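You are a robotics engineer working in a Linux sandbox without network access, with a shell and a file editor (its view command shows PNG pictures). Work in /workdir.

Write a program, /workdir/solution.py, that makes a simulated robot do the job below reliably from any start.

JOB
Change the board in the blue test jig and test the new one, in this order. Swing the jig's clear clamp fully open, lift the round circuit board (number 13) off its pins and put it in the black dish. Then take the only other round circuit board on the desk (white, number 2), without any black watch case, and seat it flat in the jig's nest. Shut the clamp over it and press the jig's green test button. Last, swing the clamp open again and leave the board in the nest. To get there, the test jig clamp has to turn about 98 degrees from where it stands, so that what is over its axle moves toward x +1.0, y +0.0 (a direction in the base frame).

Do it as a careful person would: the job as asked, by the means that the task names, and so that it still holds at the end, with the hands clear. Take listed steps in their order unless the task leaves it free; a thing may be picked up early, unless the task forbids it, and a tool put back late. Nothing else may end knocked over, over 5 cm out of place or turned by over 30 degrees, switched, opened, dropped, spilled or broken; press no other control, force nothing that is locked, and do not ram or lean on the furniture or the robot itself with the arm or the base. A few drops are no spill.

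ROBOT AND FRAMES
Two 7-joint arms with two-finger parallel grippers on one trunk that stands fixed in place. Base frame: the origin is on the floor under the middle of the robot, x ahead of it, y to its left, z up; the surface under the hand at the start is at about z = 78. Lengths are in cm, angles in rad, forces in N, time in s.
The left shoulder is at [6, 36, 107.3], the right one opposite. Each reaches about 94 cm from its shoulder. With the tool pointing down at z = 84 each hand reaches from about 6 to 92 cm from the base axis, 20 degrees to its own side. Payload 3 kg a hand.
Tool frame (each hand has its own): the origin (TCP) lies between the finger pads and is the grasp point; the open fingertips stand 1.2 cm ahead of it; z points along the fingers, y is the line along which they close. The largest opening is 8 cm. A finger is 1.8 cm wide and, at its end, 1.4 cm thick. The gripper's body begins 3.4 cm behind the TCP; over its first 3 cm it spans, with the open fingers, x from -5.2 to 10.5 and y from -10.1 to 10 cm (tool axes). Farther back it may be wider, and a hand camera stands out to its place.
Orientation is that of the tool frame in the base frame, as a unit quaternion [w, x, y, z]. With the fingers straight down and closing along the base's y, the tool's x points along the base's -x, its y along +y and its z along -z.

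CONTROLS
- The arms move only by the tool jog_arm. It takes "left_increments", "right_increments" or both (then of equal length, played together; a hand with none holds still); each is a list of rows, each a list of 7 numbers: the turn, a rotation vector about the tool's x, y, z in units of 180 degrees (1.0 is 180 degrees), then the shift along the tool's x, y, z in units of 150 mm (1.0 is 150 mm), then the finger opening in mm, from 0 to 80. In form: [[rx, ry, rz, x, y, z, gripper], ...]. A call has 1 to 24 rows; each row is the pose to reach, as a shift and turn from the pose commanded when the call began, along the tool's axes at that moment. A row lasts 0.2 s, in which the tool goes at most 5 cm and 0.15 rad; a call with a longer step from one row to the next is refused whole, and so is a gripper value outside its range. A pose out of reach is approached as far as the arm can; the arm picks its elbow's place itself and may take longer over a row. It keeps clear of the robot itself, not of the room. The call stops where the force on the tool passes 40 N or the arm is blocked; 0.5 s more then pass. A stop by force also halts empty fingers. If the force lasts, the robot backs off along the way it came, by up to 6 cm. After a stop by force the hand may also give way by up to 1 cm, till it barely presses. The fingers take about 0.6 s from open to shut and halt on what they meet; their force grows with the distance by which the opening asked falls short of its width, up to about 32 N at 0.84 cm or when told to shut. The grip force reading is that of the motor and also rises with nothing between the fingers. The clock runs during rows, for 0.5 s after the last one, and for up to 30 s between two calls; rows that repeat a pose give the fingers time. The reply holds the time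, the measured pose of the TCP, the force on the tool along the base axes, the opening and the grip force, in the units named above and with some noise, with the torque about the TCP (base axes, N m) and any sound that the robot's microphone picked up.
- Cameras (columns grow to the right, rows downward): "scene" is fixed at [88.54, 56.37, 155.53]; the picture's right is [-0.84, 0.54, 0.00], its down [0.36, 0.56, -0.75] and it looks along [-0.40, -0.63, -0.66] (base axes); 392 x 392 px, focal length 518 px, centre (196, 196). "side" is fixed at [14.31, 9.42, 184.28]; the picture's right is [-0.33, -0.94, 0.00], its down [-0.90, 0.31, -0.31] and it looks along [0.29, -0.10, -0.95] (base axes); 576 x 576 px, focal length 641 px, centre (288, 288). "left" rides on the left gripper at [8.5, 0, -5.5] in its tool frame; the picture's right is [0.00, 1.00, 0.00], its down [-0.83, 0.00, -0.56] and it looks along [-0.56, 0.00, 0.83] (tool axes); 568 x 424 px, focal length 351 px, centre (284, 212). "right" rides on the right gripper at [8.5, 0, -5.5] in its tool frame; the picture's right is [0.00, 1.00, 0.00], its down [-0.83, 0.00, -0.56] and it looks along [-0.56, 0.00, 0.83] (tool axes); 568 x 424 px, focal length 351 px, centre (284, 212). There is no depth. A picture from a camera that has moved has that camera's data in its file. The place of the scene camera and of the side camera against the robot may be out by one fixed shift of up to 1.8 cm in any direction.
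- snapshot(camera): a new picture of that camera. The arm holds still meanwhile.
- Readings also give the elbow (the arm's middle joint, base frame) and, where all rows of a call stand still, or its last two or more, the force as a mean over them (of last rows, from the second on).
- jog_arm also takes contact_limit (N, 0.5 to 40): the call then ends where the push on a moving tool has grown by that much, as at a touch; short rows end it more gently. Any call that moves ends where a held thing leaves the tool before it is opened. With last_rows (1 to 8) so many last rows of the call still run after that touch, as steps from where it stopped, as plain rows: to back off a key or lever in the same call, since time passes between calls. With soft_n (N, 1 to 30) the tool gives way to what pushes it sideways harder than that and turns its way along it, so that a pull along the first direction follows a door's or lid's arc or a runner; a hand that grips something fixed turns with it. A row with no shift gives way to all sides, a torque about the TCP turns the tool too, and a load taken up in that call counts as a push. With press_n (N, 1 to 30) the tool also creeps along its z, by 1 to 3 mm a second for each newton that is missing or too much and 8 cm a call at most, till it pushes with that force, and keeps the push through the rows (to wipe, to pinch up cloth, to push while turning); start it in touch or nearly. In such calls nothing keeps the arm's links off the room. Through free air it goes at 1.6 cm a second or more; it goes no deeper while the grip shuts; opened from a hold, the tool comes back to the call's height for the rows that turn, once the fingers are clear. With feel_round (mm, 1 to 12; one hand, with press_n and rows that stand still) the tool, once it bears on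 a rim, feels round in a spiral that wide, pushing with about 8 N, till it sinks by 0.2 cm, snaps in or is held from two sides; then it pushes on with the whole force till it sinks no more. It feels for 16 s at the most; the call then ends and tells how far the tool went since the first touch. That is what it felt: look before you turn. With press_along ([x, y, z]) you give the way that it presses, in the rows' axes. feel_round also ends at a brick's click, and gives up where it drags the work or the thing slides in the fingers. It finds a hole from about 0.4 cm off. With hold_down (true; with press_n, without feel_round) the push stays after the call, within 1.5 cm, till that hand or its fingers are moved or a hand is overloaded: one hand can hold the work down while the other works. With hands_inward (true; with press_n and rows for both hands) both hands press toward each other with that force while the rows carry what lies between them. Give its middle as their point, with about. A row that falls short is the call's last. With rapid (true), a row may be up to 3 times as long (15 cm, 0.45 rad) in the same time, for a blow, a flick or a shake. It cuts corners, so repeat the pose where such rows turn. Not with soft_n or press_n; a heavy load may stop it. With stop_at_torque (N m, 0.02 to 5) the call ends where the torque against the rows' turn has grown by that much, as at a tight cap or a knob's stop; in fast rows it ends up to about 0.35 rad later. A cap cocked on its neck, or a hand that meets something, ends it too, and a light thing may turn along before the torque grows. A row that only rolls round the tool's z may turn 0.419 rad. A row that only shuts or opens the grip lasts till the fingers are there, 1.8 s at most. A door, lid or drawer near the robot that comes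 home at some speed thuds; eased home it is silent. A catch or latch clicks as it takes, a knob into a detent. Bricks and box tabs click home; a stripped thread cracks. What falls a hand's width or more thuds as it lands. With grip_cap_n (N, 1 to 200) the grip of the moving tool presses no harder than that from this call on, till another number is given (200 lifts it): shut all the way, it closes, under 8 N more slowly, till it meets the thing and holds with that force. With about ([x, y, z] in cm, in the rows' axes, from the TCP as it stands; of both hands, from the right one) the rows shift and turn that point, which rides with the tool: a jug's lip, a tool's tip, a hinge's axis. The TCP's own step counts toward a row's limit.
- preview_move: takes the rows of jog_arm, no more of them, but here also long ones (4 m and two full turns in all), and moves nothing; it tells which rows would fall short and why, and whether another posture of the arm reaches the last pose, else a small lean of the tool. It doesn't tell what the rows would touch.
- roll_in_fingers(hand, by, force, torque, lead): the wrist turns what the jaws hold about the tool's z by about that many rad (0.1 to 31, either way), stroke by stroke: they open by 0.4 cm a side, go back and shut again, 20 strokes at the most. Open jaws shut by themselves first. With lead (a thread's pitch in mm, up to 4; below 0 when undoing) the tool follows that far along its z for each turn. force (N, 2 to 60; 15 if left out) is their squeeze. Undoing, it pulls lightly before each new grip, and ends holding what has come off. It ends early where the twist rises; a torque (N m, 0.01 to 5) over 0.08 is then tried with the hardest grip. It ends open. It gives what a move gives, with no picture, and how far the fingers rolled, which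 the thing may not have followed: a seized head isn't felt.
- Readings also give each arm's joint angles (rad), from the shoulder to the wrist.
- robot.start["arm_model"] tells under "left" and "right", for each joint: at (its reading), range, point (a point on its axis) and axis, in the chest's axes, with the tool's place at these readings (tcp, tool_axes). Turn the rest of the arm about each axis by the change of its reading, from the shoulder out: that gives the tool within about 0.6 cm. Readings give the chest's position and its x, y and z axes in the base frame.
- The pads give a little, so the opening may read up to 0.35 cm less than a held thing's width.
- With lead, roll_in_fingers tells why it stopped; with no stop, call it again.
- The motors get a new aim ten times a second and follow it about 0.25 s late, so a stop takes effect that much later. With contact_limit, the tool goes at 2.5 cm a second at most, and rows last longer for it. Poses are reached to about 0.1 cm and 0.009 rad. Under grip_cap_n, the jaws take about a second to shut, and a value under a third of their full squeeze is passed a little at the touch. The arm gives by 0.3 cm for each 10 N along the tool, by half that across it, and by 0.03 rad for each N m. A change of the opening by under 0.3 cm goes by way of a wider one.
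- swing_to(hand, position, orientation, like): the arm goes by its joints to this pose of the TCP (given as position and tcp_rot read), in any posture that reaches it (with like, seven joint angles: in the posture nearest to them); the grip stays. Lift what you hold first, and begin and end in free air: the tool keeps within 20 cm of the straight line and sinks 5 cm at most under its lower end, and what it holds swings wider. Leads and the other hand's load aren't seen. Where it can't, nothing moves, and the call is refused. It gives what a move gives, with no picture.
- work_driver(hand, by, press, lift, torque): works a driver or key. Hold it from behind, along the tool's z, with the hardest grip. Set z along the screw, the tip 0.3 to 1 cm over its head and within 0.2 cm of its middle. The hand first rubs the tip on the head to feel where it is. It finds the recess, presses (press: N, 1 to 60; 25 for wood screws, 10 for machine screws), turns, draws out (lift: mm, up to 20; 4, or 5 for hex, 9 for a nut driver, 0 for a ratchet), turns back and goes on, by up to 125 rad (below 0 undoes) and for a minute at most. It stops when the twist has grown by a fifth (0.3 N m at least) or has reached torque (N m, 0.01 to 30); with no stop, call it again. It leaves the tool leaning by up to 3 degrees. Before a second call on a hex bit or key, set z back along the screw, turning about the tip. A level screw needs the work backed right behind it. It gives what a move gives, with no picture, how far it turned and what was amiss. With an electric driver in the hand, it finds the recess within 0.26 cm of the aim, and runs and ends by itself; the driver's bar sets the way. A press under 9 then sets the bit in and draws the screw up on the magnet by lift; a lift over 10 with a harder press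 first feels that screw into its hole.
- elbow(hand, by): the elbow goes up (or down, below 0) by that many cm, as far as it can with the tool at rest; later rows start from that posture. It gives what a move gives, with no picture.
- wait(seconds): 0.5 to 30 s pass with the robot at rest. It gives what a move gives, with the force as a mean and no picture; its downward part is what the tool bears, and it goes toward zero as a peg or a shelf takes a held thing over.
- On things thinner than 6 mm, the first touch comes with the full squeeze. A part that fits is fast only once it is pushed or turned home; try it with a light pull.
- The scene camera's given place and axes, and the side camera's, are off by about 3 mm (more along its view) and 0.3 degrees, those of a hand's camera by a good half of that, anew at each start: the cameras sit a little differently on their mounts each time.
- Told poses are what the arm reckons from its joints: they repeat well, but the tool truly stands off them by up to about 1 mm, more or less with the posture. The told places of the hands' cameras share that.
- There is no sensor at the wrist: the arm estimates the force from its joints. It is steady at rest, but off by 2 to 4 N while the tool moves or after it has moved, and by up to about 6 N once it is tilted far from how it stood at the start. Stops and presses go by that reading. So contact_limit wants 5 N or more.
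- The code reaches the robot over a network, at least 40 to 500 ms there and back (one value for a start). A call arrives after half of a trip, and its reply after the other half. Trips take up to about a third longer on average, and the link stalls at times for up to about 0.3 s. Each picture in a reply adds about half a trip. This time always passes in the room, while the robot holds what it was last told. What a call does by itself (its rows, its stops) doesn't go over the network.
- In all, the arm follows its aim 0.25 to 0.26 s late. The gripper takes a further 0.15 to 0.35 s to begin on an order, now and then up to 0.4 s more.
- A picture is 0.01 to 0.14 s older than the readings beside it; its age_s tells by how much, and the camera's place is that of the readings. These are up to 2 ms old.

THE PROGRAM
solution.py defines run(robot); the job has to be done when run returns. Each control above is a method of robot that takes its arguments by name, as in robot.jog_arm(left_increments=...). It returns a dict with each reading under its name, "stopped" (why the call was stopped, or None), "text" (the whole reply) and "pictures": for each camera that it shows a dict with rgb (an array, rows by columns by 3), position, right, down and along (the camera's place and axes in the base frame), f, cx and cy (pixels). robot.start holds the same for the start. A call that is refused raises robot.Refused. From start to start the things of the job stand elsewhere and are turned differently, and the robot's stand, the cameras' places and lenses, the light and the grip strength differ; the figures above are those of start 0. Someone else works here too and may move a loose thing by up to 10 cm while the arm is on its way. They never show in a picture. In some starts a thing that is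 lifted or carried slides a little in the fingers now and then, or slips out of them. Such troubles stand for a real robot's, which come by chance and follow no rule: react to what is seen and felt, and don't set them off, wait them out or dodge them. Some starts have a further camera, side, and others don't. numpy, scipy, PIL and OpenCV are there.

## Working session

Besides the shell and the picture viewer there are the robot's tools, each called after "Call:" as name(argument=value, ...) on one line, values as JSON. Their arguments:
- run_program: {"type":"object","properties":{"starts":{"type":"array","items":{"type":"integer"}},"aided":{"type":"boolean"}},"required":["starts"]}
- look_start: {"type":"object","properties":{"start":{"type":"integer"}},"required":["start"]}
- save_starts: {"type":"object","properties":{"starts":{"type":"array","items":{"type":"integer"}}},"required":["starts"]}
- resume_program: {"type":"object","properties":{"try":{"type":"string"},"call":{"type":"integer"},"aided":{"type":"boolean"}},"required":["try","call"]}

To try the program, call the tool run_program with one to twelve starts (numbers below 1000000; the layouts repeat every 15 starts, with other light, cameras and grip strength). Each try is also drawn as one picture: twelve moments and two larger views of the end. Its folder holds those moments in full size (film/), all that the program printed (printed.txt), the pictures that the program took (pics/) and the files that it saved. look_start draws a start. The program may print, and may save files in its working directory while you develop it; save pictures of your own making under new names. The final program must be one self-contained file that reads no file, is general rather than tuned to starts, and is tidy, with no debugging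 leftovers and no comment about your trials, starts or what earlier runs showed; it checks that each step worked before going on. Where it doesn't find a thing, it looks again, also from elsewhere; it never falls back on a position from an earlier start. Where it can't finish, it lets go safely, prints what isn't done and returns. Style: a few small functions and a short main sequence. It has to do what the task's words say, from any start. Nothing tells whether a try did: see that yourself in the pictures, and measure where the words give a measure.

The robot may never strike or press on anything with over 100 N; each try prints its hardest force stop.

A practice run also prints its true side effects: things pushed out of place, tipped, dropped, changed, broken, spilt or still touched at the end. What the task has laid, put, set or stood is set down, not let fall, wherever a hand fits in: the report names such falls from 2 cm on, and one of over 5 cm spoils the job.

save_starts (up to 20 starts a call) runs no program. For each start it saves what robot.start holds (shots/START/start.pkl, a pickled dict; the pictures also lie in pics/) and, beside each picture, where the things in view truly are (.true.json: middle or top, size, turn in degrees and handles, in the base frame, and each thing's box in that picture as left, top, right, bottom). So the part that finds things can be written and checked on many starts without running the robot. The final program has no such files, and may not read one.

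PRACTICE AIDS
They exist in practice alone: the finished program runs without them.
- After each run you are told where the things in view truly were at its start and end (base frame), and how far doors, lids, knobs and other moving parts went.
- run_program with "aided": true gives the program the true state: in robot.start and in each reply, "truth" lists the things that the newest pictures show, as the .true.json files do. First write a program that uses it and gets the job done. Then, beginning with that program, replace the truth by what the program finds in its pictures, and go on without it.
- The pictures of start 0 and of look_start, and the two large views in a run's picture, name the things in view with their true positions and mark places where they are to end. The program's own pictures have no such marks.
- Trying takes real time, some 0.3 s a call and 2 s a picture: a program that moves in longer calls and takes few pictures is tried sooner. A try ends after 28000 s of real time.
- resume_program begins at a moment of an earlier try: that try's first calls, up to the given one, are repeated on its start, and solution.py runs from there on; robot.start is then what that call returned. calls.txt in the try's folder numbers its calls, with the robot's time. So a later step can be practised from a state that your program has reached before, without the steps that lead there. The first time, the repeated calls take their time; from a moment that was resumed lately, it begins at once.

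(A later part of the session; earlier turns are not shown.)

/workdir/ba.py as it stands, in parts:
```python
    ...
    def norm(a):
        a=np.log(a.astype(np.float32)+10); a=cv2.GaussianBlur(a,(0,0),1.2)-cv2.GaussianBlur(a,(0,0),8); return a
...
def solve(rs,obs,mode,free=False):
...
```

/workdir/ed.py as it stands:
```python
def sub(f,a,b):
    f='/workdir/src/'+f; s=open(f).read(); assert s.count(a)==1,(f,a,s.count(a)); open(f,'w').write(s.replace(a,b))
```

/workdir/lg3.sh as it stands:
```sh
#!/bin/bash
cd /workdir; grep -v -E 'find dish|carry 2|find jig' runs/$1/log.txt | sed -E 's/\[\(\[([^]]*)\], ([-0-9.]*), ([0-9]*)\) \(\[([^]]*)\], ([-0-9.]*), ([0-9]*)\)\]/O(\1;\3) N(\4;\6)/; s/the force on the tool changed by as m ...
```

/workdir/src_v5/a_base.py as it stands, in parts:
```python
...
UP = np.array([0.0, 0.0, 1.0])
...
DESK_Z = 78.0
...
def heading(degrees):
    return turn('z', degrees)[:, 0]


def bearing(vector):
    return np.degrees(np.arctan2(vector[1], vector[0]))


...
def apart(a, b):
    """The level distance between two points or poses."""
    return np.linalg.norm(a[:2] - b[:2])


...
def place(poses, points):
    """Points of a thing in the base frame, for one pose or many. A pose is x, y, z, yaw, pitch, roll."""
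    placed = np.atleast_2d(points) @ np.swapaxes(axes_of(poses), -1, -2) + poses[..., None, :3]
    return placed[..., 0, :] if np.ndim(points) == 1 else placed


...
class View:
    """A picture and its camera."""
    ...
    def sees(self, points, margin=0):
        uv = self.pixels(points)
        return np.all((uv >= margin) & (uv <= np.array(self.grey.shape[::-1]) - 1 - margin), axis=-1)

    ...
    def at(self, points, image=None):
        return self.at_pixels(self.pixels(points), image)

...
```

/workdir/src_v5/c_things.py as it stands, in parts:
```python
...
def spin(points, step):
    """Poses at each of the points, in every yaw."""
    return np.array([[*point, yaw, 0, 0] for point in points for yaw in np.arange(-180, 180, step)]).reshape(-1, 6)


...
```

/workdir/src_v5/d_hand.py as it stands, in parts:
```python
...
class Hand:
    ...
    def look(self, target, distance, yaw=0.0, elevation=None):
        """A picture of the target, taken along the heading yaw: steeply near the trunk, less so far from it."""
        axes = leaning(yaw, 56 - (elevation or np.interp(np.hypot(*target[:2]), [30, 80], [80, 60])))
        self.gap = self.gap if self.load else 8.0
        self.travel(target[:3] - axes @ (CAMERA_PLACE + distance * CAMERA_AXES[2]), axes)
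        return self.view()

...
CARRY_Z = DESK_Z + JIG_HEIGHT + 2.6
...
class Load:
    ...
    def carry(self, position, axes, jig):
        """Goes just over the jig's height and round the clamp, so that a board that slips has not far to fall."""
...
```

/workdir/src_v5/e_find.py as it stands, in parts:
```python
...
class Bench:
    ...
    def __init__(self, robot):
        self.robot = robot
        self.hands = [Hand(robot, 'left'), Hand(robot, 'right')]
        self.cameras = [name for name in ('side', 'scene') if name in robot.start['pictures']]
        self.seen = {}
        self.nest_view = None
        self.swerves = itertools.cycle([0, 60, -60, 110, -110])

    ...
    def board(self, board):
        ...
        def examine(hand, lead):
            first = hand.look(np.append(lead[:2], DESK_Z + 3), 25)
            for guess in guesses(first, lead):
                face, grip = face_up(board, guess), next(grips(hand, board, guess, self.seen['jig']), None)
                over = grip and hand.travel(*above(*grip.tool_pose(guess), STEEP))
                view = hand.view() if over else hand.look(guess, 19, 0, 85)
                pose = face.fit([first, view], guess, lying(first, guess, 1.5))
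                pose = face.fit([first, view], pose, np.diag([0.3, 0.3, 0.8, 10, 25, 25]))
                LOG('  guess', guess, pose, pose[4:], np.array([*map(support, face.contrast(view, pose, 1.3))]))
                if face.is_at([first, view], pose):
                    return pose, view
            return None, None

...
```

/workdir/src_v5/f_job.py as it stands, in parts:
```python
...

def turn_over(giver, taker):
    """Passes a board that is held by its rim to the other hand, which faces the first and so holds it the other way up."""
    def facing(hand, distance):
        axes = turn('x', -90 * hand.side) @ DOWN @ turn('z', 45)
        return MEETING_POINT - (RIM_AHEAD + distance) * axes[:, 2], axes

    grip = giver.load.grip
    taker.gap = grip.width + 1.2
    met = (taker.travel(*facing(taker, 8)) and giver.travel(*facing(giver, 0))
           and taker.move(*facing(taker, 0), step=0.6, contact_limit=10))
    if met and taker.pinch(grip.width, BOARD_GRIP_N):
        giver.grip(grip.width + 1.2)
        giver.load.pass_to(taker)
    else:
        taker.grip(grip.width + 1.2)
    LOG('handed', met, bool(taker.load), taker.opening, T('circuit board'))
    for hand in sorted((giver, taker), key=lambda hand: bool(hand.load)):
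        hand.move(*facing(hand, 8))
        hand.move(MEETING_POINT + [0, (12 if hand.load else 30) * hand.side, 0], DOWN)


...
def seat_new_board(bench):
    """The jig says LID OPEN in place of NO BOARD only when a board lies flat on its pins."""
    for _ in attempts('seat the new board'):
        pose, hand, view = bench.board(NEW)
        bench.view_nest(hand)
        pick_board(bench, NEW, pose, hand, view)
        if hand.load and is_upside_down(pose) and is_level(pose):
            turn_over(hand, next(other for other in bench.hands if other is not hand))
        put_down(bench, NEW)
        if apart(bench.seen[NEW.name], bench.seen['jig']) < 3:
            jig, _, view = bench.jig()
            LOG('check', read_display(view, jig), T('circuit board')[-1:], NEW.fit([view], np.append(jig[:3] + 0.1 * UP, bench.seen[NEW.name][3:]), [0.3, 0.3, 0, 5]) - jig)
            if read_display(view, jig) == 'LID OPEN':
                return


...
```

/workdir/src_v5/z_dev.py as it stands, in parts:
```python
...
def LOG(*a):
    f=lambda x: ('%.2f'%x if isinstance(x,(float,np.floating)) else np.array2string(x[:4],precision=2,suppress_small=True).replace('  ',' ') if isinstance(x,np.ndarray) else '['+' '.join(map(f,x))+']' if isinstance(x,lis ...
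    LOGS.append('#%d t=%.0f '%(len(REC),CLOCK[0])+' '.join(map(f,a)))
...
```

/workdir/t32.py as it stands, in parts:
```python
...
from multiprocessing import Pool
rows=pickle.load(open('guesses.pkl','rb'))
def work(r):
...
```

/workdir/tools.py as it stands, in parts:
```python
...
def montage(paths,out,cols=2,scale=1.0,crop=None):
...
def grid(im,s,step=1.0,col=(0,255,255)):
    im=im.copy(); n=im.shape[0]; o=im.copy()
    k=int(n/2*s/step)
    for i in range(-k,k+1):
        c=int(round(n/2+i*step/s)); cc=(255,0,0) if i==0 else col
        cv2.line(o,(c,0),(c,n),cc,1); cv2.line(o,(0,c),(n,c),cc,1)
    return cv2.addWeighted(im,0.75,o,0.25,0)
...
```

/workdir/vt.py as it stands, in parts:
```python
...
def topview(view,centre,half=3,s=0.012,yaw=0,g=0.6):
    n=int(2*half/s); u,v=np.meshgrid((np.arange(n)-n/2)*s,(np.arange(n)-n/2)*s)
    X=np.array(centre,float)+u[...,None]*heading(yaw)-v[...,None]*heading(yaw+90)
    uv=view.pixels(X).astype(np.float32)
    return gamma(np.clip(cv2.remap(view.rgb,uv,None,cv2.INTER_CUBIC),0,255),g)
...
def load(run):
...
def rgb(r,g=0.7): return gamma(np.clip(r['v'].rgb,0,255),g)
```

```bash
cd /workdir && ./lg3.sh 039_start9 150 | grep -v guess | sed -n '3,42p'; ./lg3.sh 039_start11 150 | grep -v guess | sed -n '3,42p'
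```

```text
#9 t=61 find old board [71.78 16.59 82.3 -0.25] [71.93 16.58 82.14 89.15] O(71.7, 16.5, 82.5;0) N(79.6, -15.7, 79.5;0)
#10 t=67 pick -90 [71.8 16.57 82.31 90.31] [-1.29 0.02] [0.31 0.46 0.59 0.59]
#10 t=80 grip True True 2.83 [ 0.03 -0.01 -0.02]
#11 t=90 dish 0 [ 34.12 7.38 80. -180. ]
#14 t=113 find old board [34.12 7.41 83.81 90.19] [33.96 7.34 78.76 92.7 ] O(33.9, 7.3, 78.8;0) N(79.6, -15.7, 79.5;0)
#18 t=147 find new board [ 78.24 -15.43 82.67 130.87] [ 79.63 -15.72 79.53 130.54] O(33.9, 7.3, 78.8;0) N(79.6, -15.7, 79.5;0)
#20 t=162 pick 180 [ 79.62 -15.67 79.56 130.22] [-0.13 0.52] [0.47 0.57 0.76 0.62]
#20 t=173 grip True True 1.39 [ 0.03 0.03 -0.04]
#20 t=178 carry 3
#21 t=185 refit [ 0. -0.05 -0.06] 0.74 [0.41 0.36 0.52 0.25]
#21 t=192 over nest right [71.83 16.45 82.37 -0.25] [ -0.05 -0.08 0.46 -179.72]
#21 t=209 nest [ -0.43 -0.24 0.06 179.36]
#22 t=223 check NO BOARD [([71.4, 16.3, 82.6], -42.0, 7)] [ -0.28 -0.12 0.1 178.42]
#24 t=235 find new board [ 71.33 16.17 86.16 179.98] [ 71.43 16.43 82.43 -181.87] O(33.9, 7.3, 78.8;0) N(71.4, 16.3, 82.6;7)
#26 t=242 pick 180 [ 71.42 16.43 82.47 -181.52] [-5.3 4.26] [0.48 0.75 0.76 0.59]
#26 t=253 grip True True 1.39 [0.04 0.03 0.04]
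#27 t=258 refit [0. 0.01 0.02] -3.64 [0.41 0.38 0.46 0.2 ]
#27 t=264 over nest left [71.85 16.57 82.24 -0.29] [ -0.14 -0.02 0.4 180.06]
#27 t=269 STOP row 3 (left hand): it sank and bears again, or is held from two [lay_in_nest put_down] [72.52 16.49 83.92] z [ 0.36 0.03 -0.93] y [-0.0
#27 t=269 nest [ -0.01 -0.05 0.07 180.09]
#28 t=275 check LID OPEN [([71.8, 16.5, 82.5], -37.0, 0)] [ 0.01 -0.03 0.1 184.21]
#29 t=277 clamp 101.50 LID OPEN
#29 t=299 heard: click
#30 t=305 clamp -1.50 READY
#31 t=307 test READY
#31 t=320 heard: click, click
#32 t=323 test TEST 2
#33 t=331 clamp -1.50 FAIL
#34 t=360 clamp 101.50 LID OPEN
#9 t=69 find old board [66.71 16.4 82.4 -0.45] [66.94 16.43 82.2 91.43] O(66.8, 16.5, 82.5;0) N(74.6, -15.7, 79.5;0)
#10 t=76 pick -90 [66.75 16.44 82.45 90.14] [-0.47 1.06] [0.37 0.28 0.39 0.53]
#10 t=88 grip True True 2.82 [ 0.03 0.02 -0.02]
#11 t=100 dish 0 [ 36.91 -5.64 80. -180. ]
#14 t=130 find old board [36.84 -5.62 83.86 90.46] [37.07 -5.69 78.78 90.91] O(36.9, -5.7, 78.8;0) N(74.6, -15.7, 79.5;0)
#18 t=166 find new board [ 73.19 -14.34 82.54 128.93] [ 74.76 -15.77 79.48 130.21] O(36.9, -5.7, 78.8;0) N(74.6, -15.7, 79.5;0)
#20 t=182 pick 180 [ 74.72 -15.74 79.51 131.33] [0.38 0.52] [0.53 0.54 0.67 0.65]
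#20 t=195 grip True True 1.39 [-0.03 0.01 -0.02]
#20 t=201 carry 3
#21 t=208 refit [-0. 0.06 -0. ] 0.01 [0.4 0.28 0.5 0.19]
#21 t=216 over nest right [66.93 16.44 82.38 -0.45] [ -0.11 -0.01 0.5 180.02]
#21 t=220 STOP row 3 (right hand): it sank and bears again, or is held from two [lay_in_nest put_down] [67.45 16.35 84.04] z [ 0.37 0. -0.93] y [0.01 
#21 t=220 nest [ -0.08 -0.01 0.09 179.99]
#22 t=235 check LID OPEN [([66.8, 16.5, 82.5], -41.0, 0)] [ -0.02 -0.03 0.1 180.41]
#23 t=238 clamp 99.50 LID OPEN
#23 t=260 heard: click
#24 t=267 clamp -1.00 READY
#25 t=270 test READY
#25 t=284 heard: click
#26 t=289 test FAIL
#27 t=297 clamp -0.50 FAIL
#28 t=331 clamp 99.00 LID OPEN
```

```bash
cd /workdir && cat > t33.py <<'E'
from vt import *
R=load('039_start13')
ims=[]
for n,c in[(16,[72,-19,79]),(17,[72,-19,79]),(20,[71,-19,79]),(21,[71,-19,79]),(25,[71,-19,79]),(26,[71,-19,79])]:
    print(n,R[n]['tag'],R[n]['o'])
    ims.append(grid(topview(R[n]['v'],c,8,0.036,0,0.55),0.036,2.0) if n in(16,25) else topview(R[n]['v'],c,8,0.036,0,0.55))
montage(ims,'o.png',3)
for t in R[25]['truth']:
    if 'strap' in t['name'] or 'watch' in t['name']: print({k:v for k,v in t.items() if k!='box'})
E
python3 t33.py
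```

```text
16 examine<find<board [ 61.76 -19.92 102.98]
17 examine<find<board<seat_new_board [ 68.04 -13.17  95.41]
20 examine<find<board [ 59.37 -12.36 103.36]
21 examine<find<board<seat_new_board [ 63.3  -13.11  94.47]
25 examine<find<board [ 59.82 -18.52 103.32]
26 examine<find<board<seat_new_board [ 62.67 -12.07  94.46]
{'name': 'wristwatch', 'centre': [66.8, -20.1, 80.2], 'size': [5.8, 2.8, 4.3], 'yaw': -80.0, 'tilt': 5, 'foot_top_z': [77.7, 82.6]}
{'name': 'first part of the holed strap', 'centre': [69.5, -22.1, 79.9], 'moves': 'turns', 'axis': [0.11, 0.12, 0.99], 'pivot': [68.5, -22.6, 80.1], 'now': 1.9, 'shut_open': [-40.0, 40.0]}
{'name': 'first part of the stud strap', 'centre': [67.3, -16.3, 79.5], 'moves': 'turns', 'axis': [0.11, 0.12, 0.99], 'pivot': [66.7, -17.3, 79.6], 'now': 2.1, 'shut_open': [-40.0, 40.0]}
{'name': 'second part of the holed strap', 'centre': [71.4, -20.7, 79.6], 'moves': 'turns', 'axis': [0.11, 0.12, 0.99], 'pivot': [70.7, -21.8, 79.7], 'now': -1.8, 'shut_open': [-40.0, 40.0]}
{'name': 'third part of the holed strap', 'centre': [72.3, -18.5, 79.3], 'moves': 'turns', 'axis': [0.11, 0.12, 0.99], 'pivot': [72.2, -19.8, 79.4], 'now': -2.6, 'shut_open': [-40.0, 40.0]}
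{'name': 'second part of the stud strap', 'centre': [69.0, -14.8, 79.1], 'moves': 'turns', 'axis': [0.11, 0.12, 0.99], 'pivot': [68.0, -15.4, 79.3], 'now': -0.7, 'shut_open': [-40.0, 40.0]}
{'name': 'last part of the holed strap', 'centre': [72.5, -15.8, 79.2], 'moves': 'turns', 'axis': [0.11, 0.12, 0.99], 'pivot': [72.7, -17.2, 79.2], 'now': -1.1, 'shut_open': [-40.0, 40.0]}
{'name': 'third part of the stud strap', 'centre': [71.3, -14.3, 79.0], 'moves': 'turns', 'axis': [0.11, 0.12, 0.99], 'pivot': [70.1, -14.2, 78.9], 'now': 0.5, 'shut_open': [-40.0, 40.0]}
{'name': 'last part of the stud strap', 'centre': [73.6, -14.4, 79.2], 'moves': 'turns', 'axis': [0.11, 0.12, 0.99], 'pivot': [72.6, -14.3, 79.1], 'now': -0.0, 'shut_open': [-40.0, 40.0]}
{'name': 'watch case', 'centre': [75.2, -20.8, 78.5], 'size': [3.9, 3.9, 1.0], 'yaw': 6.0, 'tilt': 0, 'foot_top_z': [78.0, 79.1]}
```

View /workdir/o.png

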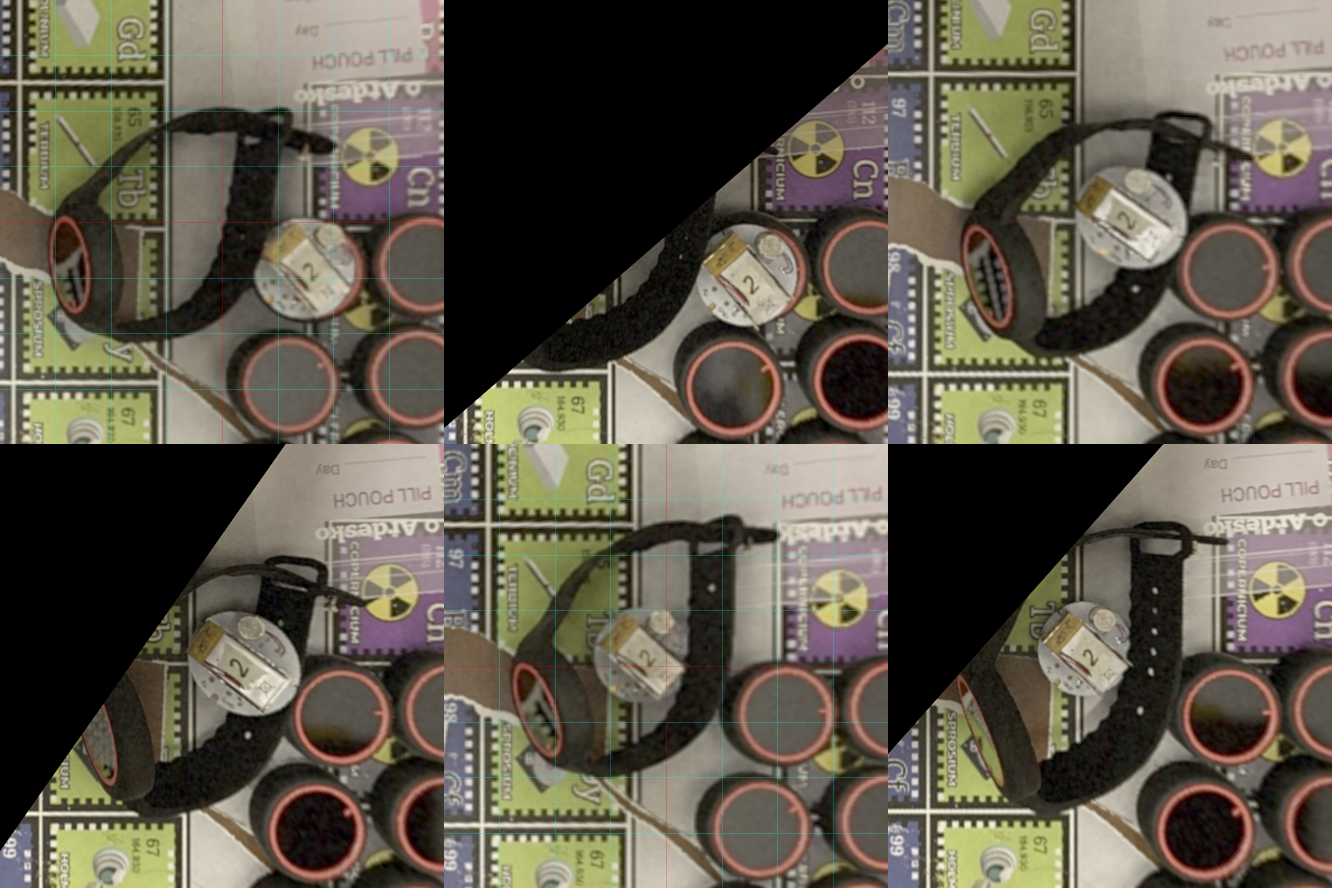

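```bash
cd /workdir && cat > t34.py <<'E'
from vt import *
rows=pickle.load(open('guesses.pkl','rb'))
LANE=np.array([[x,y,0] for x in range(2,10) for y in range(-2,3)],float)
ims=[]
for r in rows:
    if r['name']!='new' or r['lab']!='true' or r['p'][1]>-8: continue
    v=View(*r['pics'][0]); p=r['p']
    lanes=spin([[*p[:2],DESK_Z+1]],15); P=place(lanes,LANE)
    L=v.at(P,v.light)
    out=[]
    for th in(-1.0,-1.3,-1.6):
        cl=np.mean((L<th)|~v.sees(P),axis=1); cost=cl-0.1*np.cos(np.radians(lanes[:,3]-105))
        k=np.argmin(cost); out.append((int(lanes[k,3]),round(float(cl[k]),2),round(float(cl[19]),2)))
    print(r['run'],r['n'],p[:3],out)
    if len(ims)<6 and r['run'][:3]=='034': ims.append(np.uint8(np.clip(np.stack([v.light<-1.0,v.light<-1.3,v.light<-1.6],-1).sum(-1)[...,None]*-85+255,0,255).repeat(3,-1)))
montage(ims,'o.png',3,0.7)
E
python3 t34.py
```

```text
023_start3 17 [ 74.48 -15.5   79.86] [(45, 0.17, 0.38), (45, 0.07, 0.33), (45, 0.07, 0.28)]
023_start5 19 [ 74.44 -15.45  79.86] [(60, 0.3, 0.4), (45, 0.12, 0.33), (45, 0.05, 0.25)]
023_start6 19 [ 74.54 -20.55  79.68] [(90, 0.4, 0.5), (45, 0.17, 0.35), (60, 0.12, 0.33)]
023_start7 19 [ 74.47 -20.51  79.86] [(165, 0.3, 0.38), (75, 0.2, 0.25), (45, 0.05, 0.2)]
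024_start3 31 [ 74.5  -15.54  79.76] [(60, 0.28, 0.4), (45, 0.1, 0.35), (45, 0.05, 0.3)]
024_start7 19 [ 74.46 -20.44  79.92] [(120, 0.38, 0.4), (60, 0.2, 0.28), (45, 0.07, 0.2)]
025_start8 17 [ 74.58 -20.47  79.74] [(60, 0.28, 0.47), (45, 0.12, 0.33), (45, 0.1, 0.3)]
025_start9 21 [ 79.57 -15.66  79.66] [(60, 0.3, 0.38), (60, 0.15, 0.33), (60, 0.12, 0.3)]
027_start12 40 [ 74.65 -15.67  79.42] [(75, 0.33, 0.4), (60, 0.15, 0.25), (15, 0.03, 0.23)]
027_start12 43 [ 79.4  -11.33  78.48] [(105, 0.0, 0.0), (105, 0.0, 0.0), (105, 0.0, 0.0)]
027_start12 47 [ 79.34 -11.31  78.38] [(120, 0.03, 0.07), (120, 0.0, 0.03), (105, 0.0, 0.0)]
027_start12 51 [ 79.33 -11.28  78.38] [(135, 0.03, 0.12), (105, 0.0, 0.0), (105, 0.0, 0.0)]
027_start12 55 [ 79.33 -11.32  78.39] [(135, 0.03, 0.15), (120, 0.0, 0.03), (105, 0.0, 0.0)]
027_start12 59 [ 79.34 -11.29  78.37] [(135, 0.05, 0.17), (135, 0.0, 0.05), (105, 0.0, 0.0)]
027_start12 63 [ 79.3  -11.28  78.37] [(135, 0.03, 0.17), (135, 0.0, 0.05), (90, 0.0, 0.03)]
027_start12 67 [ 79.33 -11.3   78.37] [(135, 0.05, 0.17), (135, 0.0, 0.05), (105, 0.0, 0.0)]
027_start12 71 [ 79.21 -11.27  78.43] [(135, 0.03, 0.07), (105, 0.0, 0.0), (105, 0.0, 0.0)]
027_start12 75 [ 79.09 -11.22  78.32] [(120, 0.03, 0.07), (120, 0.0, 0.03), (105, 0.0, 0.0)]
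027_start12 79 [ 79.06 -11.23  78.4 ] [(120, 0.03, 0.1), (120, 0.0, 0.05), (105, 0.0, 0.0)]
027_start12 83 [ 79.12 -11.25  78.4 ] [(120, 0.03, 0.07), (120, 0.0, 0.03), (105, 0.0, 0.0)]
027_start13 37 [ 74.54 -20.57  79.74] [(60, 0.4, 0.47), (60, 0.23, 0.38), (45, 0.05, 0.35)]
028_start0 32 [ 74.58 -20.65  79.59] [(75, 0.35, 0.5), (75, 0.17, 0.45), (75, 0.15, 0.3)]
028_start0 41 [ 72.59 -12.24  78.25] [(90, 0.0, 0.03), (90, 0.0, 0.03), (105, 0.0, 0.0)]
028_start0 46 [ 72.32 -12.07  78.52] [(90, 0.0, 0.28), (90, 0.0, 0.12), (90, 0.0, 0.1)]
028_start0 52 [ 72.35 -12.06  78.52] [(90, 0.0, 0.3), (90, 0.0, 0.17), (90, 0.0, 0.07)]
028_start14 17 [ 74.75 -15.77  79.39] [(90, 0.3, 0.42), (75, 0.15, 0.33), (45, 0.05, 0.28)]
029_start3 19 [ 74.6  -15.62  79.6 ] [(60, 0.2, 0.38), (60, 0.1, 0.33), (45, 0.05, 0.28)]
031_start3 18 [ 74.61 -15.62  79.59] [(60, 0.2, 0.35), (60, 0.1, 0.33), (45, 0.05, 0.28)]
033_start10 19 [ 74.67 -15.77  79.36] [(90, 0.3, 0.42), (60, 0.12, 0.3), (45, 0.03, 0.25)]
033_start6 18 [ 74.77 -20.79  79.21] [(75, 0.28, 0.45), (75, 0.15, 0.33), (45, 0.07, 0.3)]
034_start15 17 [ 74.57 -20.68  79.39] [(75, 0.35, 0.45), (60, 0.17, 0.35), (45, 0.1, 0.28)]
034_start16 21 [ 74.65 -10.69  79.58] [(90, 0.3, 0.33), (90, 0.2, 0.33), (45, 0.07, 0.28)]
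034_start24 17 [ 79.75 -15.59  79.56] [(75, 0.23, 0.35), (75, 0.15, 0.3), (75, 0.07, 0.28)]
034_start26 19 [ 74.68 -15.61  79.63] [(105, 0.38, 0.38), (60, 0.17, 0.35), (60, 0.15, 0.3)]
034_start28 17 [ 74.67 -20.76  79.48] [(60, 0.33, 0.53), (60, 0.15, 0.35), (45, 0.07, 0.25)]
034_start29 17 [ 74.61 -15.6   79.48] [(75, 0.3, 0.4), (75, 0.2, 0.35), (45, 0.1, 0.28)]
035_start17 27 [ 74.73 -15.75  79.43] [(60, 0.25, 0.33), (60, 0.17, 0.25), (60, 0.12, 0.25)]
035_start19 34 [ 74.58 -15.69  79.47] [(60, 0.3, 0.4), (60, 0.17, 0.33), (45, 0.07, 0.28)]
035_start27 18 [ 74.6 -15.7  79.5] [(75, 0.33, 0.4), (60, 0.17, 0.33), (45, 0.1, 0.3)]
036_start22 155 [ 78.16 -20.26  78.44] [(105, 0.33, 0.33), (90, 0.12, 0.15), (75, 0.07, 0.1)]
```

View /workdir/o.png

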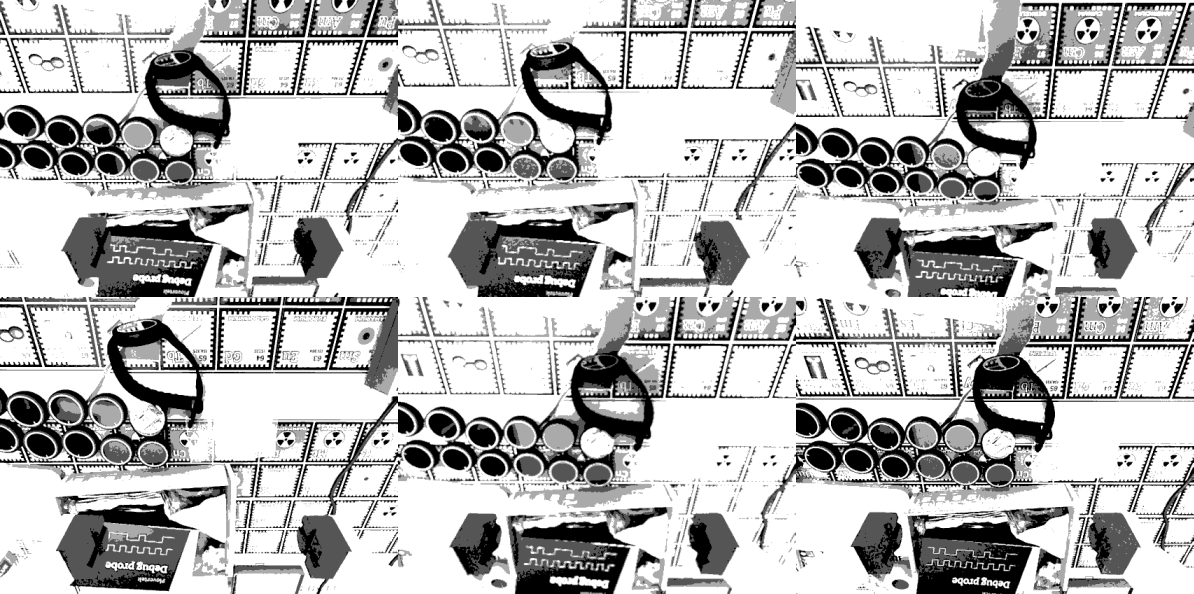

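```bash
cd /workdir && cat > t35.py <<'E'
from vt import *
R=load('039_start13'); seen={}
for r in R[:30]:
    for t in r['truth'] or []:
        c=t.get('centre',t.get('top'))
        if c and 'size' in t: seen.setdefault((t['name'],round(c[0]/3),round(c[1]/3)),t)
for k,t in seen.items():
    c=t.get('centre',t.get('top'))
    if c[0]>70 and c[1]<12 and 'watch' not in t['name']: print(t['name'],c,t['size'],t.get('yaw'),t.get('foot_top_z'))
montage([rgb(R[16]),rgb(R[20])],'o.png',2)
E
python3 t35.py
```

```text
circuit board [74.6, -20.7, 79.5] [3.5, 3.5, 0.8] -90.0 [79.1, 79.9]
top gift box [73.4, -49.6, 91.8] [9.6, 9.6, 5.4] -96.0 [89.1, 94.5]
middle gift box [73.8, -49.1, 86.3] [9.6, 9.6, 5.4] -94.0 [83.6, 88.9]
circuit board [71.6, -18.8, 79.1] [3.5, 3.5, 0.8] -79.0 [77.5, 80.7]
circuit board [70.3, -18.6, 78.4] [3.5, 3.5, 0.8] -83.0 [78.0, 78.8]
```

View /workdir/o.png

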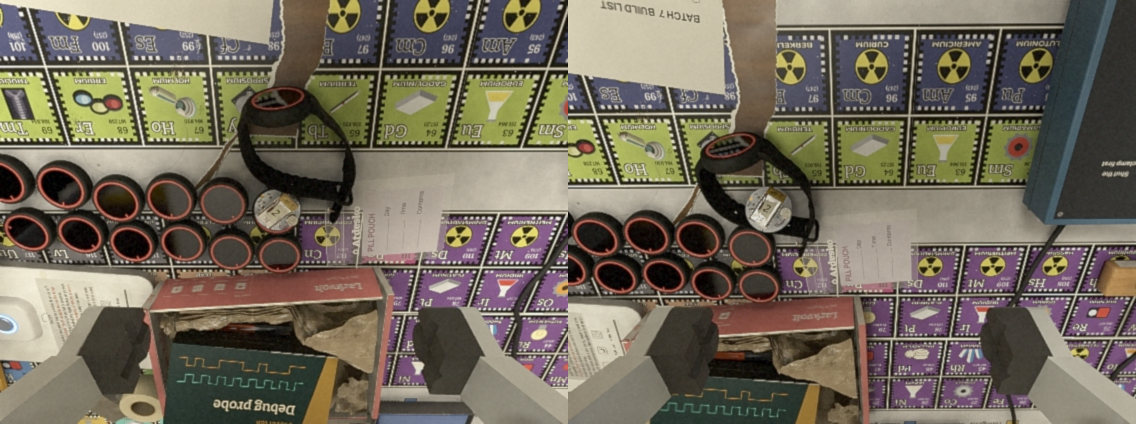

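```bash
cd /workdir && cat > t36.py <<'E'
from vt import *
R=load('039_start13')
def tri(obs):
    A=np.zeros((3,3));b=np.zeros(3)
    for v,uv in obs:
        d=np.r_[(np.array(uv)-v.middle)/v.focal,1]@v.axes; d/=np.linalg.norm(d); M=np.eye(3)-np.outer(d,d); A+=M; b+=M@v.origin
    return np.linalg.solve(A,b)
a,b=R[16]['v'],R[20]['v']
print('top corner',tri([(a,(387,296)),(b,(294,324))]),'foot',tri([(a,(380,269)),(b,(288,296))]),'green',tri([(a,(314,355)),(b,(227,387))]))
E
python3 t36.py
```

```text
top corner [ 82.25 -11.49  80.58] foot [ 80.47 -11.98  79.11] green [ 87.37 -17.5   82.64]
```

```bash
cd /workdir && python3 - <<'E'
from ed import sub
sub('e_find.py','''        self.nest_view = None
''','''        self.nest_view = self.wide_view = None
''')
sub('e_find.py','''            first = hand.look(np.append(lead[:2], DESK_Z + 3), 25)
''','''            first = self.wide_view = hand.look(np.append(lead[:2], DESK_Z + 3), 25)
''')
sub('f_job.py','''def turn_over(giver, taker):''','''def leave_clutter(bench, hand):
    """Sets off with a board from the desk along the lane that is freest of dark things, among which it would be hard to pick up again."""
    pose, jig, view = hand.load.pose(), bench.seen['jig'], bench.wide_view
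    lanes = spin([[*pose[:2], DESK_Z + 1]], 15)
    points = place(lanes, np.array([[x, y, 0] for x in range(2, 10) for y in range(-2, 3)]))
    clutter = np.where(view.sees(points), np.interp(view.at(points, view.light), [-1.6, -1.0], [1, 0]), 1).mean(axis=1)
    way = lanes[np.argmin(clutter - 0.1 * np.cos(np.radians(lanes[:, 3] - bearing(jig - pose)))), 3]
    LOG('lane', way)
    hand.load.carry(hand.position + (CARRY_Z - pose[2]) * UP + 6 * heading(way), hand.axes, jig)


def turn_over(giver, taker):''')
sub('f_job.py','''            turn_over(hand, next(other for other in bench.hands if other is not hand))
''','''            turn_over(hand, next(other for other in bench.hands if other is not hand))
        elif hand.load and apart(pose, bench.seen['jig']) > 24:
            leave_clutter(bench, hand)
''')
E
cat > t34.py <<'E'
from vt import *
rows=pickle.load(open('guesses.pkl','rb'))
out=[]
for r in rows:
    if r['name']!='new' or r['lab']!='true' or r['p'][1]>-8 or r['p'][2]<79: continue
    view=View(*r['pics'][0]); pose=r['p']
    lanes = spin([[*pose[:2], DESK_Z + 1]], 15)
    points = place(lanes, np.array([[x, y, 0] for x in range(2, 10) for y in range(-2, 3)]))
    clutter = np.where(view.sees(points), np.interp(view.at(points, view.light), [-1.6, -1.0], [1, 0]), 1).mean(axis=1)
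    out.append(int(lanes[np.argmin(clutter - 0.1 * np.cos(np.radians(lanes[:, 3] - 104))), 3]))
print(out)
E
python3 t34.py; ./b.sh
```

```text
[45, 45, 60, 75, 45, 60, 60, 60, 60, 60, 75, 60, 60, 60, 60, 75, 90, 60, 75, 60, 60, 75, 60, 60, 75]
1125 solution.py
```

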